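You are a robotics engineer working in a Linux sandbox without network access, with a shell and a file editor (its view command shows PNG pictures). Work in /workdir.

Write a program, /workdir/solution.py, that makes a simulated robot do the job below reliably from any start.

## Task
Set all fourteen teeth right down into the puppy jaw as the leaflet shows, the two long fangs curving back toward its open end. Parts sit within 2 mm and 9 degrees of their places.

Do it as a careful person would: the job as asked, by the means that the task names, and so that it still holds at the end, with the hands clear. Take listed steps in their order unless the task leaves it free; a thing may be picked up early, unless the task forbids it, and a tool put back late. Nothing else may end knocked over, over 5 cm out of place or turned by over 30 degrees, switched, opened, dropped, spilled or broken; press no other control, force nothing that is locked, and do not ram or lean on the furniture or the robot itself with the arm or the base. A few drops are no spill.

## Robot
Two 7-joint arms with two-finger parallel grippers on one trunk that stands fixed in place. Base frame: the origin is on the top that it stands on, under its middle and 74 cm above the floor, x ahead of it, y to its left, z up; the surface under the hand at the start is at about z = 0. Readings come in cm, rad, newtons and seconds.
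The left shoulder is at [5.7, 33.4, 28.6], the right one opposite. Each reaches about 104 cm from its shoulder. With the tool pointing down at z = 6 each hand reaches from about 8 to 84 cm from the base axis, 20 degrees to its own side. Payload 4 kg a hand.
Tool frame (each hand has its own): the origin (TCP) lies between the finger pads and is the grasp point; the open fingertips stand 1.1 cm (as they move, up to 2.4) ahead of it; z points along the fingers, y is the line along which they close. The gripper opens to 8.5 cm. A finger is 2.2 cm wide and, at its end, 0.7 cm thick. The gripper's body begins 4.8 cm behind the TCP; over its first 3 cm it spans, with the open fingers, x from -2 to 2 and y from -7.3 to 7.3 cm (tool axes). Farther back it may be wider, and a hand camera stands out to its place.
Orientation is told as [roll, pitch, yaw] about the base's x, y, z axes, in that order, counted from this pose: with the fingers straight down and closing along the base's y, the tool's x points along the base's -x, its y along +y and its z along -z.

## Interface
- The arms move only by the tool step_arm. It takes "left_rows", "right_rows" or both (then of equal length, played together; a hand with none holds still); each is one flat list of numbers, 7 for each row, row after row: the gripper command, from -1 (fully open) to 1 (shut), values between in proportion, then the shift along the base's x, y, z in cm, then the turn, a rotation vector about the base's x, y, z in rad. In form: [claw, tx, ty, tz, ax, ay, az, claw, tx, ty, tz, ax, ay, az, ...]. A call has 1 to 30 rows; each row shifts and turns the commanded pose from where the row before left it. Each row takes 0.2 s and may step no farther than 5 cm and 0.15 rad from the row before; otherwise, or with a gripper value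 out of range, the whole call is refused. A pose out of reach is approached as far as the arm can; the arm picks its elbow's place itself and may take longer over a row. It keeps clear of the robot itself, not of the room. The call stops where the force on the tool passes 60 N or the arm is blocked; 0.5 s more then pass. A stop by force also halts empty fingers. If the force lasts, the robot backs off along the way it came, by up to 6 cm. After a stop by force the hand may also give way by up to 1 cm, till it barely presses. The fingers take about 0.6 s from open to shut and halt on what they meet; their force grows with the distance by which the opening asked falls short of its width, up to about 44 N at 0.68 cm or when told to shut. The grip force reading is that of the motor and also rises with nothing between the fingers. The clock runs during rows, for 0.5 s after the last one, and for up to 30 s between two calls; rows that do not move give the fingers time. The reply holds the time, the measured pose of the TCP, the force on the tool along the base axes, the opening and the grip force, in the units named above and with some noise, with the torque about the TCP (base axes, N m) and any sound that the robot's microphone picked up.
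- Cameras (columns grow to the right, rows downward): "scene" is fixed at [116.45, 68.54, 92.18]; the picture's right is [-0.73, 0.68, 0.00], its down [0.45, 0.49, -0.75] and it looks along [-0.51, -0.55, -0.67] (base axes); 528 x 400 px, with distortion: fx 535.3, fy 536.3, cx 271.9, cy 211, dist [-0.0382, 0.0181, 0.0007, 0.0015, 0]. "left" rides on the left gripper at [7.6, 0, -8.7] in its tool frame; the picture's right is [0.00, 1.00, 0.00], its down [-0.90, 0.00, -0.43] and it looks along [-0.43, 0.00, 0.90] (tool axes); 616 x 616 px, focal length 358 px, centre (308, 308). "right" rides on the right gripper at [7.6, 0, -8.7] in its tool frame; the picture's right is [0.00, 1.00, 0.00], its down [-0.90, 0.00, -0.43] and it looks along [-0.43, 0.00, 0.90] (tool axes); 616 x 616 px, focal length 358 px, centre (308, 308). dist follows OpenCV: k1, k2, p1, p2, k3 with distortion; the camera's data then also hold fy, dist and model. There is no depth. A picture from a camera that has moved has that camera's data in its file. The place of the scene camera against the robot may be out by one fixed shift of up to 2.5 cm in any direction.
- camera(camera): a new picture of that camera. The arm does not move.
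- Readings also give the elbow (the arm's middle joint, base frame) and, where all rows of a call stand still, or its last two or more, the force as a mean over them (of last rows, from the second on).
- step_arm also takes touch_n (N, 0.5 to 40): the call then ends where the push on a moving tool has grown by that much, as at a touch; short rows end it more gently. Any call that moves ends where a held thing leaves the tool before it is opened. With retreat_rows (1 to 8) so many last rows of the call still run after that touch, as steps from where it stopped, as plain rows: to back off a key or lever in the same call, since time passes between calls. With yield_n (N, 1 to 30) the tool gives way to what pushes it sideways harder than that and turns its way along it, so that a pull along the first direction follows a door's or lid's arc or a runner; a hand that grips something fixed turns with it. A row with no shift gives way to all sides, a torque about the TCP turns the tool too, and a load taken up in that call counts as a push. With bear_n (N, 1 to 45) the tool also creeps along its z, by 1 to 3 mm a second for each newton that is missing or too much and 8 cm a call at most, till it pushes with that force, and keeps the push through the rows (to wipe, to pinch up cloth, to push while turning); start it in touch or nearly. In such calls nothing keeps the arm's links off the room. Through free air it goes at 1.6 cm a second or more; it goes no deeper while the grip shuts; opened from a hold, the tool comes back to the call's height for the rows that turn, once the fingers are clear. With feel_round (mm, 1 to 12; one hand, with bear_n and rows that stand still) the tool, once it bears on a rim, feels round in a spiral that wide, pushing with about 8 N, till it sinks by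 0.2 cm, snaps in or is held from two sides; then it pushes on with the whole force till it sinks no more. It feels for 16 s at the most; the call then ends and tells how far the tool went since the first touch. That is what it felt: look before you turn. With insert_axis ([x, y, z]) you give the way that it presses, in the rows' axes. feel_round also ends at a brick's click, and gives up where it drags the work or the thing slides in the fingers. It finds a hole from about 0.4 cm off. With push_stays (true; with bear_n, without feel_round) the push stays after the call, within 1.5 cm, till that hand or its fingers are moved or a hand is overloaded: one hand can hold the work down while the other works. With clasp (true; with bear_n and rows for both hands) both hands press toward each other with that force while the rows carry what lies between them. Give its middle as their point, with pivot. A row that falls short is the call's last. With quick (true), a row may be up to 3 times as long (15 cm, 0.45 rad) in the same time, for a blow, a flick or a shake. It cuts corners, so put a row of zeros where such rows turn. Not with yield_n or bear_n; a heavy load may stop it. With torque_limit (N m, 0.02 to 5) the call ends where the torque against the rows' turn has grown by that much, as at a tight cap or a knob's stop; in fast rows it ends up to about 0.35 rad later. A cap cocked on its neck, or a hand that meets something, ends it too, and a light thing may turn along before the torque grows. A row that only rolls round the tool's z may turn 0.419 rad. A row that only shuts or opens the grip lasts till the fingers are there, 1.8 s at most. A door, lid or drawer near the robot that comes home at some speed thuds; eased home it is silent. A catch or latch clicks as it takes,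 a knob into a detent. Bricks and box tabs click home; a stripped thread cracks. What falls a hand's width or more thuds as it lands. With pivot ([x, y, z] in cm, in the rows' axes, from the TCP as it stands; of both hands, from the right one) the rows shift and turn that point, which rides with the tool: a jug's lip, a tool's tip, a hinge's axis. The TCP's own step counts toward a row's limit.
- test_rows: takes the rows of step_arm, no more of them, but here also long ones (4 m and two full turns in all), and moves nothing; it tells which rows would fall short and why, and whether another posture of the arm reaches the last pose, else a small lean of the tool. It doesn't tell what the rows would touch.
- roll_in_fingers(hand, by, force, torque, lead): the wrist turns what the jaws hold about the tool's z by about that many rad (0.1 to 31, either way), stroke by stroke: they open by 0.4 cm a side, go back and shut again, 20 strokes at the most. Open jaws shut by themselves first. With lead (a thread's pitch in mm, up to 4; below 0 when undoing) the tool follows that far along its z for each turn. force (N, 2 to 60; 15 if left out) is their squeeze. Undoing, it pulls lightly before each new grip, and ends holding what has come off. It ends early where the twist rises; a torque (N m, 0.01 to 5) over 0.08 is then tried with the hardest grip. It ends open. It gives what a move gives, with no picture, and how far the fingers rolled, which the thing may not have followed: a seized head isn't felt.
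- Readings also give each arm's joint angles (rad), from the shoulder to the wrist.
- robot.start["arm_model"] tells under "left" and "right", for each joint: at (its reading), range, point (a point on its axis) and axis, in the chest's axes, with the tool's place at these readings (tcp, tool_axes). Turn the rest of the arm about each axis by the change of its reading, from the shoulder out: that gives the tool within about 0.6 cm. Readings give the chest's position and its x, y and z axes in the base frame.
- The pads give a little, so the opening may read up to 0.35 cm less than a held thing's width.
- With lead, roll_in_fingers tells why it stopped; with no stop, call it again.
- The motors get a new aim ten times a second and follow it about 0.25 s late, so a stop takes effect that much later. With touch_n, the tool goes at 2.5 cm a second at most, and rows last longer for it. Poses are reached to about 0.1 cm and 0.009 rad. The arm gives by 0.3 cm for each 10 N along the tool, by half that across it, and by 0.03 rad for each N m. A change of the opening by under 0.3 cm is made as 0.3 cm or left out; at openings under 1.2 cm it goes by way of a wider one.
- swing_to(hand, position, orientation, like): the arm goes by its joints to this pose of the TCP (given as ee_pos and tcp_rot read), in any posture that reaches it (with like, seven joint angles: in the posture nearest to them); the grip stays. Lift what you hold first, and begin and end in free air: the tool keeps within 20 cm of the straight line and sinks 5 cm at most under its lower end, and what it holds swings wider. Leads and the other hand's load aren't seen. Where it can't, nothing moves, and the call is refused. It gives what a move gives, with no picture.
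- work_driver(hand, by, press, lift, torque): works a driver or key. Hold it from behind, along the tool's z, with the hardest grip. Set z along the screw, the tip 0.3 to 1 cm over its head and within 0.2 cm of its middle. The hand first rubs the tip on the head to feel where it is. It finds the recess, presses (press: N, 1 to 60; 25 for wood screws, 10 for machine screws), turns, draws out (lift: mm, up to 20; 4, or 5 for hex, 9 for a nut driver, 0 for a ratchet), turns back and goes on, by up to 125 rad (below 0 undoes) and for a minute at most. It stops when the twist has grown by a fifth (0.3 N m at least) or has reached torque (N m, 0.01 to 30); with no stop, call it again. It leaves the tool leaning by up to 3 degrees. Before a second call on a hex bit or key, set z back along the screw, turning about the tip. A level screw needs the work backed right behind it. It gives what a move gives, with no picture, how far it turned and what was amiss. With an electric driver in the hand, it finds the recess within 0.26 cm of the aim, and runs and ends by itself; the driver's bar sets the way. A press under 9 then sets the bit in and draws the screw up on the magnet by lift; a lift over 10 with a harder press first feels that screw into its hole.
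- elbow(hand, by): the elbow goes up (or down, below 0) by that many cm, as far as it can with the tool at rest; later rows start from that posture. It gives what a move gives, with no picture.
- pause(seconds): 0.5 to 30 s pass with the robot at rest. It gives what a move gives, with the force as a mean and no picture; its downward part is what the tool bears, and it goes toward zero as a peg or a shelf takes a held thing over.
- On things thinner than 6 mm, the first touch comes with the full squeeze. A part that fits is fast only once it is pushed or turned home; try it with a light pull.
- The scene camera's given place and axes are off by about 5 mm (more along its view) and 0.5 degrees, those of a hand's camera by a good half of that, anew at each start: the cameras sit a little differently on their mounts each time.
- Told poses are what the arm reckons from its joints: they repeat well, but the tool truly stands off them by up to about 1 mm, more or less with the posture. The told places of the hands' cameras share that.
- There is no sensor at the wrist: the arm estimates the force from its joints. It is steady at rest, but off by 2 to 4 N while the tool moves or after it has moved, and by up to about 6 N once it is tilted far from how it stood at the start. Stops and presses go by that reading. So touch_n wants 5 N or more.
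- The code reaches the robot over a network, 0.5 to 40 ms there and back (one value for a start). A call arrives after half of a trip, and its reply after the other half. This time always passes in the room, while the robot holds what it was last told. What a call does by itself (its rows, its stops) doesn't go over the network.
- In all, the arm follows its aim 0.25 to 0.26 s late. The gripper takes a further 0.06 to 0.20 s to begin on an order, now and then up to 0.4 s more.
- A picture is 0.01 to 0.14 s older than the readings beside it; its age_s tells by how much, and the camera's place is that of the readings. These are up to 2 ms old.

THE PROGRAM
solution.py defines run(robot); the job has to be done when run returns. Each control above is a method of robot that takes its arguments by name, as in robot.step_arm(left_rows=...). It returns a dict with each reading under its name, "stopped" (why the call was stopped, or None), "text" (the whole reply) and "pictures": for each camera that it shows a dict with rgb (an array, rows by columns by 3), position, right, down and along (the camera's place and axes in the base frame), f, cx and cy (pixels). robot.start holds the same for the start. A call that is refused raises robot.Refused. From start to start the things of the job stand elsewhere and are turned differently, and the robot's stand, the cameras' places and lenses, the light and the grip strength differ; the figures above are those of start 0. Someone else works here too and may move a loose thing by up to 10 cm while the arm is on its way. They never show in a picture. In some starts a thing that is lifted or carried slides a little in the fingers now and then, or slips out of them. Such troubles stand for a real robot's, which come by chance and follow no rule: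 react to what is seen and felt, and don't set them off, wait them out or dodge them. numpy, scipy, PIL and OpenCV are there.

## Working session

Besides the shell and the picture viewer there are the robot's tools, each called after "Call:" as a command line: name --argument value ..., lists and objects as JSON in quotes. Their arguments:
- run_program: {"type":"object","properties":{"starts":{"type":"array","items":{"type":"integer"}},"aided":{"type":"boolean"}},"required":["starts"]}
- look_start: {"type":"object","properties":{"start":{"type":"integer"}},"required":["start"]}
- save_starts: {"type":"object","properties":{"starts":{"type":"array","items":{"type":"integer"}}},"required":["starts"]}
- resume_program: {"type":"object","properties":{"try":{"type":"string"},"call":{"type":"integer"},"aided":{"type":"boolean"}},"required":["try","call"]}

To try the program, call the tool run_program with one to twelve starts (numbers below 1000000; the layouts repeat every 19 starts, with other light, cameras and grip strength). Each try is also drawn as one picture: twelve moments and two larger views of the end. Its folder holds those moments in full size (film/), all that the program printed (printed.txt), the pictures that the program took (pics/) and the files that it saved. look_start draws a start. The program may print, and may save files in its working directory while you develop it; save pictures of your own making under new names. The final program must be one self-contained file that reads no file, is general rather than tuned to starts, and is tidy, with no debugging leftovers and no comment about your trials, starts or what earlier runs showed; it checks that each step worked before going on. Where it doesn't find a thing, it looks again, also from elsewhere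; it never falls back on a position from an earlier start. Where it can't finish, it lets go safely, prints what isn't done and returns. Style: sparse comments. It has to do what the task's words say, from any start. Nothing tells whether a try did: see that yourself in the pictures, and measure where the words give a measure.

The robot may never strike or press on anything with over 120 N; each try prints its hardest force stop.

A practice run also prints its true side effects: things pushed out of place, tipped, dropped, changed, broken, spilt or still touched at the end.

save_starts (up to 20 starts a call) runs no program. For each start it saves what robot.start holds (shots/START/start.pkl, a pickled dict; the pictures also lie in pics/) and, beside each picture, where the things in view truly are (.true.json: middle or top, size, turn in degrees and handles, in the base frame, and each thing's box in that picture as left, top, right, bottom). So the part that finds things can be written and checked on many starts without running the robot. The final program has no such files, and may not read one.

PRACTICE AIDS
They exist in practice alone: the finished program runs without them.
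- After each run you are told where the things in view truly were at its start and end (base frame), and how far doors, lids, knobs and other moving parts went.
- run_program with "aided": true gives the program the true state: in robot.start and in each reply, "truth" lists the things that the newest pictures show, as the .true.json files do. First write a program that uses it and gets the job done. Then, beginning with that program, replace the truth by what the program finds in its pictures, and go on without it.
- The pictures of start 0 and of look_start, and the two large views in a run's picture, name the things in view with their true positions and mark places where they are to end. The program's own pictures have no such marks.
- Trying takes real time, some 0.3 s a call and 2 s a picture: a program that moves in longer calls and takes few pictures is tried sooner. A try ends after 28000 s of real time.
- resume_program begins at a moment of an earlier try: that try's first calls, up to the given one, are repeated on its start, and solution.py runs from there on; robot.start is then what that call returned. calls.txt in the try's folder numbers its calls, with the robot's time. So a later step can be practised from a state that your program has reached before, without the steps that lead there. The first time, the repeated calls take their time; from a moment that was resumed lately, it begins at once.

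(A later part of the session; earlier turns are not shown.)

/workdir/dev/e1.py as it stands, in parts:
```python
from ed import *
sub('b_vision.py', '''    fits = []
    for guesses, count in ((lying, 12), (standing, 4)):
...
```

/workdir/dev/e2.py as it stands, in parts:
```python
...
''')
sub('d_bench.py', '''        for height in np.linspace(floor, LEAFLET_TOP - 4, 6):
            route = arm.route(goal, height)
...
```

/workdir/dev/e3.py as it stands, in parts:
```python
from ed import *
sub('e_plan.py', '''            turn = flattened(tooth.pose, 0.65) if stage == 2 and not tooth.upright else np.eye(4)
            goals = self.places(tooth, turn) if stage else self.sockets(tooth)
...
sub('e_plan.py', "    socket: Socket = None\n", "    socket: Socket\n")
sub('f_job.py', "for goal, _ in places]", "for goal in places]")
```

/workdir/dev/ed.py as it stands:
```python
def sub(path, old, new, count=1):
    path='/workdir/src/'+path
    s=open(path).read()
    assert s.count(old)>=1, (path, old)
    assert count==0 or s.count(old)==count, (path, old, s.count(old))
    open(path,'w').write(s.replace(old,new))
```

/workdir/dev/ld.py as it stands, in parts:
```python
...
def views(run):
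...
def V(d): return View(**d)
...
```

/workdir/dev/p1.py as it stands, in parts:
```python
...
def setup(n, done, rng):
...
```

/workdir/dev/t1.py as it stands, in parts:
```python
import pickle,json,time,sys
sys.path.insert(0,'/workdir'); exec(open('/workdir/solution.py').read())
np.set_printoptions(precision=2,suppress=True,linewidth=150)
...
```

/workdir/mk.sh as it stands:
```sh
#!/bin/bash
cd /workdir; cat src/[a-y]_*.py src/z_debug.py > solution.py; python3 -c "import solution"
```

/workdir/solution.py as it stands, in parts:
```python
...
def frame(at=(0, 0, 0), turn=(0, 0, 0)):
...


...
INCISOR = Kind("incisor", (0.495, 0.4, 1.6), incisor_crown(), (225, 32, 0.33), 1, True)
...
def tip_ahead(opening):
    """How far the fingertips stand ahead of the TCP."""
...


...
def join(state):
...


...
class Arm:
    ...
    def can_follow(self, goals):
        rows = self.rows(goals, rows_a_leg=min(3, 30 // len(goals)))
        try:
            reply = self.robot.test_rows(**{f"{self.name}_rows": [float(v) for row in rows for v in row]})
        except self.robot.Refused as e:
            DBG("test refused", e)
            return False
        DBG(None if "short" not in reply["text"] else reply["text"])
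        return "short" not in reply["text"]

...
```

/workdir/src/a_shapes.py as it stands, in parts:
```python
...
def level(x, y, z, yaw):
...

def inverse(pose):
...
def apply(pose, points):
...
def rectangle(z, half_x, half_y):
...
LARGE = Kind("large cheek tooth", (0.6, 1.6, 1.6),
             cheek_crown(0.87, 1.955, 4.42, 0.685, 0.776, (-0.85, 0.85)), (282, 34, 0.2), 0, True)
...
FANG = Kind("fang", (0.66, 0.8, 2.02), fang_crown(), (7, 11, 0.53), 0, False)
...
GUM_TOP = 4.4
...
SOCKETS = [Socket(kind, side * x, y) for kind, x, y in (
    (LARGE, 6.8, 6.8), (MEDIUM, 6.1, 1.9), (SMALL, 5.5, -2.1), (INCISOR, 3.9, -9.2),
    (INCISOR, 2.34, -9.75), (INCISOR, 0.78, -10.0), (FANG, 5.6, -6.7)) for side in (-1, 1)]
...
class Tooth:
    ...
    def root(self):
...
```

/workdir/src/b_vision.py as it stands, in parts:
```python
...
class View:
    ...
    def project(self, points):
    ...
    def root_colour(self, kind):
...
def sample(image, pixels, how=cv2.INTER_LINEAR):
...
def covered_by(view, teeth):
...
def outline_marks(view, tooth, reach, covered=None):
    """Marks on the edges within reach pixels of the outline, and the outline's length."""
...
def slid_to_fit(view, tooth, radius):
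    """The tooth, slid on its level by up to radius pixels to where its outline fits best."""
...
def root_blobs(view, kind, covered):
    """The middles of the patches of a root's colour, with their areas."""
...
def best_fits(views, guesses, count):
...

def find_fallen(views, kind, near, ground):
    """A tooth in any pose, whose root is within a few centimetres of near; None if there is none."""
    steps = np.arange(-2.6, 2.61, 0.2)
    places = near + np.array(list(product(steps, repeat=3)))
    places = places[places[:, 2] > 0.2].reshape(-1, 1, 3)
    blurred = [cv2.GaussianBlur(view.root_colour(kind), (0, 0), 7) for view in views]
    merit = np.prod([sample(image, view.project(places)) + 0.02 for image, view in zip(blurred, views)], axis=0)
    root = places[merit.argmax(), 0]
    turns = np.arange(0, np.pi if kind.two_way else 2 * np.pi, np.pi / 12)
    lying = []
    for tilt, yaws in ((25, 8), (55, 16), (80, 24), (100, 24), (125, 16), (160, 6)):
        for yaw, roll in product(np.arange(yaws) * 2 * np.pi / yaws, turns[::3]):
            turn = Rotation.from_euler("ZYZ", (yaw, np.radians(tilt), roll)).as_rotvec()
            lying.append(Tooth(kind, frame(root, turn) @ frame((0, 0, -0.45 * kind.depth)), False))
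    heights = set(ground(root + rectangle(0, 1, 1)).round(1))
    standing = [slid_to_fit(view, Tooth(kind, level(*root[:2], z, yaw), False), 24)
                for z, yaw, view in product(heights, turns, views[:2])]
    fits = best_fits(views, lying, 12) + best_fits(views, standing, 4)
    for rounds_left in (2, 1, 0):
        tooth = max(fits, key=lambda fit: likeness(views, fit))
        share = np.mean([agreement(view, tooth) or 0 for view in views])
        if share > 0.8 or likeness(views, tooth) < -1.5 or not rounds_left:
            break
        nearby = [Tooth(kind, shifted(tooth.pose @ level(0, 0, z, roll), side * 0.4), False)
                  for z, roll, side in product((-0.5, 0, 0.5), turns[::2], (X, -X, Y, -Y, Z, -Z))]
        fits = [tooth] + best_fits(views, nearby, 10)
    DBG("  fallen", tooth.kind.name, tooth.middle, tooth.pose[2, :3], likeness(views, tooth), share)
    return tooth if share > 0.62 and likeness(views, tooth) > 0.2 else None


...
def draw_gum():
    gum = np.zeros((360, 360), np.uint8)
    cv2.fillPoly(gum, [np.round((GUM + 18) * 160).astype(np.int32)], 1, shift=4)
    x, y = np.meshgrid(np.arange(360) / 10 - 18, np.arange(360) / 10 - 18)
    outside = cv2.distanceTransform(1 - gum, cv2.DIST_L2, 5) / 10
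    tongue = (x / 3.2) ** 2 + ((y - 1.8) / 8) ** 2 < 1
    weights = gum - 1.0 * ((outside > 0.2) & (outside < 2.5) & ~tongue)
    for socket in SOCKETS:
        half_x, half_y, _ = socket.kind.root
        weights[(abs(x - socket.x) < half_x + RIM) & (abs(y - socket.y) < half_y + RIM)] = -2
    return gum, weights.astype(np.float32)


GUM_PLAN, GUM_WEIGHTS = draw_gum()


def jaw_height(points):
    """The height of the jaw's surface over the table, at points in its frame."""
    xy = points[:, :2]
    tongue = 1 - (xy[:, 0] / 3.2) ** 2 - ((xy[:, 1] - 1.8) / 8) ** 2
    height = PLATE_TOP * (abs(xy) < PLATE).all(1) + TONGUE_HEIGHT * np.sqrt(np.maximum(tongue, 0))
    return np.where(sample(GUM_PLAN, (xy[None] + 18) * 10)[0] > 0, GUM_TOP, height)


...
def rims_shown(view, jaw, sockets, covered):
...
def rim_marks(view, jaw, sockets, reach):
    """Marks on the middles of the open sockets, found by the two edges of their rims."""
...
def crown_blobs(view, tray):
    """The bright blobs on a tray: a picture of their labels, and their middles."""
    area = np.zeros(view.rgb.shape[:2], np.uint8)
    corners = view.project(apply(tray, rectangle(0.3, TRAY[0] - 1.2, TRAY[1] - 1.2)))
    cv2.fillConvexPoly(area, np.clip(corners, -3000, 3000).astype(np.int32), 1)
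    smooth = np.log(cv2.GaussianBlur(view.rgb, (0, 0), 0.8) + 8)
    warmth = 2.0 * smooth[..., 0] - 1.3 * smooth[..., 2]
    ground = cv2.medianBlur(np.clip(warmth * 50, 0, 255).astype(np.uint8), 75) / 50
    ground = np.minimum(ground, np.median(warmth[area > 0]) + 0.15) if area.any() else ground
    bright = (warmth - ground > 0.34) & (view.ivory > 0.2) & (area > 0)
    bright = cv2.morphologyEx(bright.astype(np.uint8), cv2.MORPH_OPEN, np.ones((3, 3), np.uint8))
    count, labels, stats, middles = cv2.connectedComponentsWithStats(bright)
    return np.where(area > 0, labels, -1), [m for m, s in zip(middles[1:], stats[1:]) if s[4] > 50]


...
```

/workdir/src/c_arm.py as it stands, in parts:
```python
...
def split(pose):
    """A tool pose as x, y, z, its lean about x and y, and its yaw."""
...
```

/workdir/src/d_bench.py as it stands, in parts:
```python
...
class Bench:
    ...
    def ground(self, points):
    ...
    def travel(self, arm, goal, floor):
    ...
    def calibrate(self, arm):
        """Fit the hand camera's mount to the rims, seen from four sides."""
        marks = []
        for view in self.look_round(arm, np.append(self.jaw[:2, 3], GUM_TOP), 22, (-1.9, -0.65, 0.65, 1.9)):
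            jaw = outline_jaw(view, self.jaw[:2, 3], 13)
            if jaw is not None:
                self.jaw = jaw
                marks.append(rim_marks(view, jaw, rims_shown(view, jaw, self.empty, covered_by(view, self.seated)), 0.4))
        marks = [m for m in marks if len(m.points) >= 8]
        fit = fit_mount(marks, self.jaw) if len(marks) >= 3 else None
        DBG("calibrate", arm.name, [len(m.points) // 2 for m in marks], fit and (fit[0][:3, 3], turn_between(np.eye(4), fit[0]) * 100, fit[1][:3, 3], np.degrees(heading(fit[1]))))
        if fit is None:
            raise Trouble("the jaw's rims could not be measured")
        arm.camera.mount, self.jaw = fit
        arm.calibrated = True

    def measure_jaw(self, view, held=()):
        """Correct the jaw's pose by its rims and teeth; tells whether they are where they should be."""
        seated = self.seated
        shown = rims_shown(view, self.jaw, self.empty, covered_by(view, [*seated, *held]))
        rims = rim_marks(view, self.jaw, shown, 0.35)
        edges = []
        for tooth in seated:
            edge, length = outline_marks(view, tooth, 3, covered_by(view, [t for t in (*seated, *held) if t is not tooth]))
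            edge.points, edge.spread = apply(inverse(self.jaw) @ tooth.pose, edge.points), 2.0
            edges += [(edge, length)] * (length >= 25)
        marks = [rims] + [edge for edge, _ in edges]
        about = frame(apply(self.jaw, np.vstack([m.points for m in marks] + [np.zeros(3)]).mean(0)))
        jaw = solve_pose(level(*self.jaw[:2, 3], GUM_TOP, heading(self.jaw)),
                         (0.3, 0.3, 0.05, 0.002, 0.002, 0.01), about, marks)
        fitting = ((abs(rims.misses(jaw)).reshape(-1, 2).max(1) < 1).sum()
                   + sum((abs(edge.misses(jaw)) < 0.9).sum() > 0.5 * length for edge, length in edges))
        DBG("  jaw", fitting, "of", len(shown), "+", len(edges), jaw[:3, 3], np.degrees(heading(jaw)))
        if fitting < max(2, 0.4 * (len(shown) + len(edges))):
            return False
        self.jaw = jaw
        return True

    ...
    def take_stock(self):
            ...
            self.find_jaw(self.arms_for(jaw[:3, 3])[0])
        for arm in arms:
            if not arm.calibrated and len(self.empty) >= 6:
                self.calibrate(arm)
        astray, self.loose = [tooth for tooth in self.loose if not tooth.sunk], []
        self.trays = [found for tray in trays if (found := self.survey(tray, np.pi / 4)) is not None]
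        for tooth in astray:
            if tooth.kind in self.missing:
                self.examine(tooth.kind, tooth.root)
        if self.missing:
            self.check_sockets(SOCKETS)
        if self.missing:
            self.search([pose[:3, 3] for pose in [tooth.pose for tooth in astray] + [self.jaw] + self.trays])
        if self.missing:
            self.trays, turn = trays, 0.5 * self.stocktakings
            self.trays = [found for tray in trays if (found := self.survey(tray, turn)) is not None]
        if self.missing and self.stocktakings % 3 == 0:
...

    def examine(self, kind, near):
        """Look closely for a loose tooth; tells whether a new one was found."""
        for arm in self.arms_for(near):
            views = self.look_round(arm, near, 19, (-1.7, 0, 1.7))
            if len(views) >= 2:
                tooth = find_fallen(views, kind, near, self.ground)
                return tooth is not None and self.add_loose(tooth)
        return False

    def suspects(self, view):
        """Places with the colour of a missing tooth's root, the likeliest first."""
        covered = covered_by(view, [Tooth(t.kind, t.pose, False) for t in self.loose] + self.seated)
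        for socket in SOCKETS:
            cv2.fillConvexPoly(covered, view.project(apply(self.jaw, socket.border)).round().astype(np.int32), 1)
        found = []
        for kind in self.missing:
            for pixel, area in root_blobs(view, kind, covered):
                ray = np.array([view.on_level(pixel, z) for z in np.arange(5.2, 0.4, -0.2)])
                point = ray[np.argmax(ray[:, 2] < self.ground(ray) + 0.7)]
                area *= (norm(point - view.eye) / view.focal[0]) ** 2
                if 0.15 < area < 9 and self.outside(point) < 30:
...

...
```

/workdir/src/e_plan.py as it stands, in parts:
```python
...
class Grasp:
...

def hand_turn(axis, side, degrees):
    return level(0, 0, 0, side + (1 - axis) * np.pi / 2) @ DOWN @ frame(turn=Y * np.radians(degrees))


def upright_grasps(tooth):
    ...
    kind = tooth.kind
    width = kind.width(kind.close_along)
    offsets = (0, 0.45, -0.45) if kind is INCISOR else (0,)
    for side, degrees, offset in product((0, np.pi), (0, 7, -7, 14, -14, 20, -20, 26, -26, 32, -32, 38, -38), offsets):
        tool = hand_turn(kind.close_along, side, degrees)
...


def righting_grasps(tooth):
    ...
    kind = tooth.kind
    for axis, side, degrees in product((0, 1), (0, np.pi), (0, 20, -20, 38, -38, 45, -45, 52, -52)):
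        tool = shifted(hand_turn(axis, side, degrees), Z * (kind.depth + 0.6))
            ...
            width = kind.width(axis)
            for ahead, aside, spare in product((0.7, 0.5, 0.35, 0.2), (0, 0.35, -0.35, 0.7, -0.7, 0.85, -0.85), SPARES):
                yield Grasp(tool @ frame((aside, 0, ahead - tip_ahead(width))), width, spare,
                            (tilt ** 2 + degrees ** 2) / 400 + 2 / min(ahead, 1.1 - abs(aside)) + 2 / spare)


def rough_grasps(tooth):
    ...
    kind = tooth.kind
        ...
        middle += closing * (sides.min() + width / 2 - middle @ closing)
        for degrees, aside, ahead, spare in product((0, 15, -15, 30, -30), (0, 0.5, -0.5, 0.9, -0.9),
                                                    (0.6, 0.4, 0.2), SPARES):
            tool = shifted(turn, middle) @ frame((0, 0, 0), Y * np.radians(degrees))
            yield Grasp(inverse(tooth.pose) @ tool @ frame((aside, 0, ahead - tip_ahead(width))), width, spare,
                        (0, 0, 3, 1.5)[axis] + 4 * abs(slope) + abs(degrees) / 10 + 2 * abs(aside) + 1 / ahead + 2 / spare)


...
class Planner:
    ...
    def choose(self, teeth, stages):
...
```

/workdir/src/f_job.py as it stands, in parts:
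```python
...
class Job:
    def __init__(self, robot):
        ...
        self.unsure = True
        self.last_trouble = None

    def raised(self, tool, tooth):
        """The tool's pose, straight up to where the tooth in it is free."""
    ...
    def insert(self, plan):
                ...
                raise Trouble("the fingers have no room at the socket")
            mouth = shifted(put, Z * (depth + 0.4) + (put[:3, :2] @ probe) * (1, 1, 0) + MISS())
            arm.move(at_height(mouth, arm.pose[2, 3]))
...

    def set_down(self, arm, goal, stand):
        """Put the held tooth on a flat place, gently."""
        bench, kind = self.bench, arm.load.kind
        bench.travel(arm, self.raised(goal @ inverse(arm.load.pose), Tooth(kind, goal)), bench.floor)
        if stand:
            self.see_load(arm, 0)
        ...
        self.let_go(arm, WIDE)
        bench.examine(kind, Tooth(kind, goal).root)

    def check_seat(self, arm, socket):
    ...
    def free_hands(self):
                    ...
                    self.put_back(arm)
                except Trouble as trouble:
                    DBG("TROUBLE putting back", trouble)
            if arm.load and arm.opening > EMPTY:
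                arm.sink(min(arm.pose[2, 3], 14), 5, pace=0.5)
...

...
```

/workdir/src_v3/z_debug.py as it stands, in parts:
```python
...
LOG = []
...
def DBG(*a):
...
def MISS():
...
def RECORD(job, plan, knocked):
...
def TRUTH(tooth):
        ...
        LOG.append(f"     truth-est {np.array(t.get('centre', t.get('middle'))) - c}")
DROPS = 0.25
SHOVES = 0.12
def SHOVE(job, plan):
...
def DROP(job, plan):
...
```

```bash
cd /workdir/dev && cat > e4.py <<'EOF'
from ed import *
sub('b_vision.py', '''def find_fallen(views, kind, near, ground):
    """A tooth in any pose, whose root is within a few centimetres of near; None if there is none."""
''', '''def find_fallen(views, kind, near, bench, expected=()):
    """A tooth in any pose, whose root is within a few centimetres of near; None if there is none."""
''')
sub('b_vision.py', '''    blurred = [cv2.GaussianBlur(view.root_colour(kind), (0, 0), 7) for view in views]
''', '''    blurred = [cv2.GaussianBlur(view.root_colour(kind) / (1 + 6 * bench.explained(view)), (0, 0), 7) for view in views]
''')
sub('b_vision.py', '''    heights = set(ground(root + rectangle(0, 1, 1)).round(1))
    standing = [slid_to_fit(view, Tooth(kind, level(*root[:2], z, yaw), False), 24)
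                for z, yaw, view in product(heights, turns, views[:2])]
    fits = best_fits(views, lying, 12) + best_fits(views, standing, 4)
''', '''    standing = [slid_to_fit(view, Tooth(kind, level(*place[:2], z, yaw), False), 30)
                for place, yaw, view in product((root, near), turns, views)
                for z in set(bench.ground(place + rectangle(0, 1, 1)).round(1))]
    fits = best_fits(views, lying, 12) + best_fits(views, standing, 6) + best_fits(views, expected, 1)
''')
sub('b_vision.py', '''    return gum, weights.astype(np.float32)


GUM_PLAN, GUM_WEIGHTS = draw_gum()
''', '''    return outside, weights.astype(np.float32)


GUM_DISTANCE, GUM_WEIGHTS = draw_gum()
''')
sub('b_vision.py', "np.where(sample(GUM_PLAN, (xy[None] + 18) * 10)[0] > 0, GUM_TOP, height)", "np.where(sample(GUM_DISTANCE, (xy[None] + 18) * 10)[0] < 0.4, GUM_TOP, height)")
sub('d_bench.py', '''    def examine(self, kind, near):''', '''    def examine(self, kind, near, *expected):''')
sub('d_bench.py', "find_fallen(views, kind, near, self.ground)", "find_fallen(views, kind, near, self, expected)")
sub('d_bench.py', "self.examine(tooth.kind, tooth.root)", "self.examine(tooth.kind, tooth.root, tooth)")
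sub('d_bench.py', '''    def suspects(self, view):
        """Places with the colour of a missing tooth's root, the likeliest first."""
        covered = covered_by(view, [Tooth(t.kind, t.pose, False) for t in self.loose] + self.seated)
        for socket in SOCKETS:
            cv2.fillConvexPoly(covered, view.project(apply(self.jaw, socket.border)).round().astype(np.int32), 1)
        found = []
        for kind in self.missing:
            for pixel, area in root_blobs(view, kind, covered):
''', '''    def explained(self, view):
        """A mask of the known teeth and of the rims, which have the roots' colours too."""
        covered = covered_by(view, [Tooth(t.kind, t.pose, False) for t in self.loose] + self.seated)
        for socket in SOCKETS:
            cv2.fillConvexPoly(covered, view.project(apply(self.jaw, socket.border)).round().astype(np.int32), 1)
        return covered

    def suspects(self, view):
        """Places with the colour of a missing tooth's root, the likeliest first."""
        found = []
        for kind in self.missing:
            for pixel, area in root_blobs(view, kind, self.explained(view)):
''')
sub('f_job.py', '''        bench.examine(kind, Tooth(kind, goal).root)
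''', '''        bench.examine(kind, expected.root, expected)
''')
sub('f_job.py', '''        bench, kind = self.bench, arm.load.kind
        bench.travel(arm, self.raised(goal @ inverse(arm.load.pose), Tooth(kind, goal)), bench.floor)
''', '''        bench, expected = self.bench, Tooth(arm.load.kind, goal, False)
        bench.travel(arm, self.raised(goal @ inverse(arm.load.pose), expected), bench.floor)
''')
sub('f_job.py', "bench.examine(kind, expected.root, expected)", "bench.examine(expected.kind, expected.root, expected)")
EOF
python3 e4.py; ../mk.sh; cat > p8.py <<'EOF'
from p1 import *
from ld import V
import pickle
vs=pickle.load(open('/workdir/runs/022_start6/views.pkl','rb'))
job,tooth,s=setup(6,1,np.random.default_rng(0)); b=job.bench
b.jaw=level(38.7,4.35,4.4,np.radians(-23.5)); b.filled={}
for last,near in ((43,(49.4,5.35,2.2)),(53,(49.65,4.84,1.8)),(71,(48.9,3.88,2)),(97,(48.57,4.07,2)),(121,(48.51,4.24,2)),(127,(49.49,4.27,2)),(209,(48.95,3.81,2)),(236,(48.52,4.1,2))):
    t0=time.time()
    t=find_fallen([V(vs[i]) for i in range(last-2,last+1)],LARGE,np.array(near),b)
    print(last,S.LOG[-1],f'{time.time()-t0:.1f}s')
    if t: keep=t
b.loose.append(keep)
for st in (0,1,2):
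    p=job.planner.choose([keep],(st,)); print(st,p and split(p.take))
vs=pickle.load(open('/workdir/runs/021_start21/views.pkl','rb'))
job,tooth,s=setup(2,12,np.random.default_rng(0)); b=job.bench
for last,near in ((191,(49.16,10.87,3.4)),(322,(48.5,11.47,2)),(337,(50.28,11.7,2)),(353,(50.83,11.3,2))):
    t0=time.time()
    t=find_fallen([V(vs[i]) for i in range(last-2,last+1)],FANG,np.array(near),b)
    print(last,S.LOG[-1],f'{time.time()-t0:.1f}s')
EOF
python3 p8.py
```

```text
43   fallen large cheek tooth [49.4   5.34  3.59] [-0.01 -0.    1.  ] 1.06 0.82 4.8s
53   fallen large cheek tooth [49.4   5.33  3.57] [-0. -0.  1.] 1.07 0.85 4.8s
71   fallen large cheek tooth [49.51  5.26  3.67] [-0.01 -0.    1.  ] 1.48 0.85 4.8s
97   fallen large cheek tooth [49.39  5.36  3.58] [-0.  0.  1.] 0.75 0.82 4.0s
121   fallen large cheek tooth [49.4   5.34  3.63] [-0.01  0.01  1.  ] 0.83 0.76 5.5s
127   fallen large cheek tooth [49.41  5.33  3.6 ] [-0.  0.  1.] 1.15 0.86 4.2s
209   fallen large cheek tooth [49.4   5.34  3.61] [-0.01  0.    1.  ] 0.99 0.87 3.8s
236   fallen large cheek tooth [49.4   5.35  3.62] [-0. -0.  1.] 0.87 0.82 4.0s
0 None
1 [50.17  5.    5.17  0.   -0.    2.73]
2 [50.22  4.98  5.16  0.   -0.    2.73]
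191   fallen fang [48.71  8.86  5.27] [ 1.   -0.03  0.01] 3.32 0.84 10.5s
322   fallen fang [48.7   8.88  5.28] [ 1.   -0.04  0.01] 3.29 0.85 10.3s
337   fallen fang [48.72  8.86  5.26] [ 1.   -0.03  0.01] 3.94 0.88 9.1s
353   fallen fang [48.83  8.88  5.22] [ 1.   -0.04  0.01] 3.47 0.81 10.9s
```

```bash
cd /workdir/dev && cat > e5.py <<'EOF'
from ed import *
sub('b_vision.py', "def find_fallen(views, kind, near, bench, expected=()):", "def find_fallen(views, masks, kind, near, ground, expected):")
sub('b_vision.py', '''    blurred = [cv2.GaussianBlur(view.root_colour(kind) / (1 + 6 * bench.explained(view)), (0, 0), 7) for view in views]
''', '''    blurred = [cv2.GaussianBlur(view.root_colour(kind) / (1 + 6 * mask), (0, 0), 7) for view, mask in zip(views, masks)]
''')
sub('b_vision.py', "set(bench.ground(place", "set(ground(place")
sub('d_bench.py', "find_fallen(views, kind, near, self, expected)", "find_fallen(views, map(self.explained, views), kind, near, self.ground, expected)")
sub('f_job.py', '''        self.last_trouble = None
''', '''        self.last_trouble = "not all teeth stay in their sockets"
''')
sub('z_debug.py', 'DROPS = 0.25', 'DROPS = 0')
sub('z_debug.py', 'SHOVES = 0.12', 'SHOVES = 0')
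EOF
python3 e5.py; cat > final.py <<'EOF'
import glob, re
text=''.join(open(f).read() for f in sorted(glob.glob('/workdir/src/[a-y]_*.py')))
text=text.replace('''                except Trouble as trouble:
                    DBG("TROUBLE putting back", trouble)
''','''                except Trouble as trouble:
                    self.last_trouble = trouble
''')
lines=[l for l in text.splitlines() if not re.match(r'\s*(DBG|TRUTH|DROP|SHOVE|RECORD)\(',l)]
text='\n'.join(lines).replace(' + MISS()','').replace('Refused as e:','Refused:').rstrip()+'\n'
open('/workdir/solution.py','w').write(text)
EOF
python3 final.py; cd ..; python3 -c "import solution"; wc solution.py; awk 'length>120{print FILENAME": "FNR": "length}' solution.py; python3 -m pyflakes solution.py 2>&1 | head; python3 - <<'EOF'
import ast,collections,re
src=open('/workdir/solution.py').read()
names=collections.Counter(re.findall(r'[A-Za-z_]\w*',src))
t=ast.parse(src)
for n in ast.walk(t):
    nm=getattr(n,'name',None) or (n.id if isinstance(n,ast.Name) and isinstance(n.ctx,ast.Store) else None) or (n.attr if isinstance(n,ast.Attribute) and isinstance(n.ctx,ast.Store) else None) or (n.arg if isinstance(n,ast.arg) else None)
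    if nm and names[nm]<2: print('unused',nm)
for f in ast.walk(t):
    if isinstance(f,ast.FunctionDef):
        st={n.id for n in ast.walk(f) if isinstance(n,ast.Name) and isinstance(n.ctx,ast.Store)}|{a.arg for a in f.args.args}
        ld={n.id for n in ast.walk(f) if isinstance(n,ast.Name) and isinstance(n.ctx,ast.Load)}
        if st-ld-{'_','self'}: print(f.name,st-ld-{'_','self'})
EOF
grep -n "DBG\|TRUTH\|truth\|open(" solution.py
```

```text
 1815  9693 81492 solution.py
solution.py: 1189: 121
solution.py: 1204: 123
solution.py: 1455: 123
python3.13: No module named pyflakes
unused run
unused numpy
crown_blobs {'count'}
```

```bash
cd /workdir/dev && sed -n '1189p;1204p;1455p' ../solution.py; cat > e6.py <<'EOF'
from ed import *
sub('d_bench.py', '''                marks.append(rim_marks(view, jaw, rims_shown(view, jaw, self.empty, covered_by(view, self.seated)), 0.4))
''', '''                shown = rims_shown(view, jaw, self.empty, covered_by(view, self.seated))
                marks.append(rim_marks(view, jaw, shown, 0.4))
''')
sub('d_bench.py', '''            edge, length = outline_marks(view, tooth, 3, covered_by(view, [t for t in (*seated, *held) if t is not tooth]))
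''', '''            others = [t for t in (*seated, *held) if t is not tooth]
            edge, length = outline_marks(view, tooth, 3, covered_by(view, others))
''')
sub('e_plan.py', '''            for ahead, aside, spare in product((0.7, 0.5, 0.35, 0.2), (0, 0.35, -0.35, 0.7, -0.7, 0.85, -0.85), SPARES):
''', '''            for ahead, aside, spare in product((0.7, 0.5, 0.35, 0.2), either_way(0.35, 0.7, 0.85), SPARES):
''')
sub('e_plan.py', '''def hand_turn(axis''', '''def either_way(*sizes):
    return [0] + [sign * size for size in sizes for sign in (1, -1)]


def hand_turn(axis''')
sub('e_plan.py', "offsets = (0, 0.45, -0.45) if kind is INCISOR else (0,)", "offsets = either_way(0.45) if kind is INCISOR else [0]")
sub('e_plan.py', "(0, 7, -7, 14, -14, 20, -20, 26, -26, 32, -32, 38, -38)", "either_way(7, 14, 20, 26, 32, 38)")
sub('e_plan.py', "(0, 20, -20, 38, -38, 45, -45, 52, -52)", "either_way(20, 38, 45, 52)")
sub('e_plan.py', '''product((0, 15, -15, 30, -30), (0, 0.5, -0.5, 0.9, -0.9),
                                                    (0.6, 0.4, 0.2), SPARES):''', '''product(either_way(15, 30), either_way(0.5, 0.9), (0.6, 0.4, 0.2), SPARES):''')
sub('b_vision.py', "    count, labels, stats, middles = cv2", "    _, labels, stats, middles = cv2")
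EOF
python3 e6.py; python3 final.py; cd ..; python3 -c "import solution"; awk 'length>120{print FILENAME": "FNR": "length}' solution.py; grep -n "#" solution.py | grep -v -- "# -----" | cut -c1-150
```

```text
                marks.append(rim_marks(view, jaw, rims_shown(view, jaw, self.empty, covered_by(view, self.seated)), 0.4))
            edge, length = outline_marks(view, tooth, 3, covered_by(view, [t for t in (*seated, *held) if t is not tooth]))
                        (0, 0, 3, 1.5)[axis] + 4 * abs(slope) + abs(degrees) / 10 + 2 * abs(aside) + 1 / ahead + 2 / spare)
solution.py: 1460: 123
72:# A tooth's origin is the tip of its root, z up, y toward the jaw's open end.
111:    root: tuple        # half width, half length, height
112:    crown: list        # convex pieces
113:    colour: tuple      # of the root: hue and its spread in degrees, least saturation
114:    close_along: int   # the axis that the fingers close along at the jaw
115:    two_way: bool      # the same after half a turn
184:# The jaw's origin is in the plane of the gum's top, y toward its open end.
197:    sunk: bool = True   # its root stands in a hole
225:EMPTY = 0.2   # fingers that shut farther hold nothing
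227:                   for side in (-1, 1)])   # camera, palm and fingertips
560:    if norm(sight[:2]) > 0.3 * norm(sight):   # from straight above a slide does not show
882:        self.load = None   # the held tooth, in the tool's frame
1083:        self.filled = {}   # socket: the half turn of its tooth
1180:    # ---- the jaw
1276:    # ---- the teeth
1384:WIDE, NARROW = SPARES = 1.6, 0.7   # the opening beyond a tooth's width
1390:    pose: np.ndarray   # the tool in the tooth's frame
1401:    goal: np.ndarray        # the tooth's pose, in the jaw's frame if it goes into a socket
1482:        self.tried = []   # the tool's poses at earlier grasps
1702:            if depth - 0.1 < short < depth + 0.8:   # on the rim: that tells how low the root hangs
```

```bash
cd /workdir/dev && cat > e7.py <<'EOF'
from ed import *
sub('e_plan.py', '''            yield Grasp(inverse(tooth.pose) @ tool @ frame((aside, 0, ahead - tip_ahead(width))), width, spare,
                        (0, 0, 3, 1.5)[axis] + 4 * abs(slope) + abs(degrees) / 10 + 2 * abs(aside) + 1 / ahead + 2 / spare)
''', '''            cost = (0, 0, 3, 1.5)[axis] + 4 * abs(slope) + abs(degrees) / 10 + 2 * abs(aside) + 1 / ahead + 2 / spare
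            yield Grasp(inverse(tooth.pose) @ tool @ frame((aside, 0, ahead - tip_ahead(width))), width, spare, cost)
''')
EOF
python3 e7.py; python3 final.py; cd ..; python3 -c "import solution"; awk 'length>120{print FILENAME": "FNR": "length}' solution.py; cp solution.py dev/final_1.py; md5sum solution.py
```

```text
6a36e6f93570608298535e2ea4e3b1ea  solution.py
```

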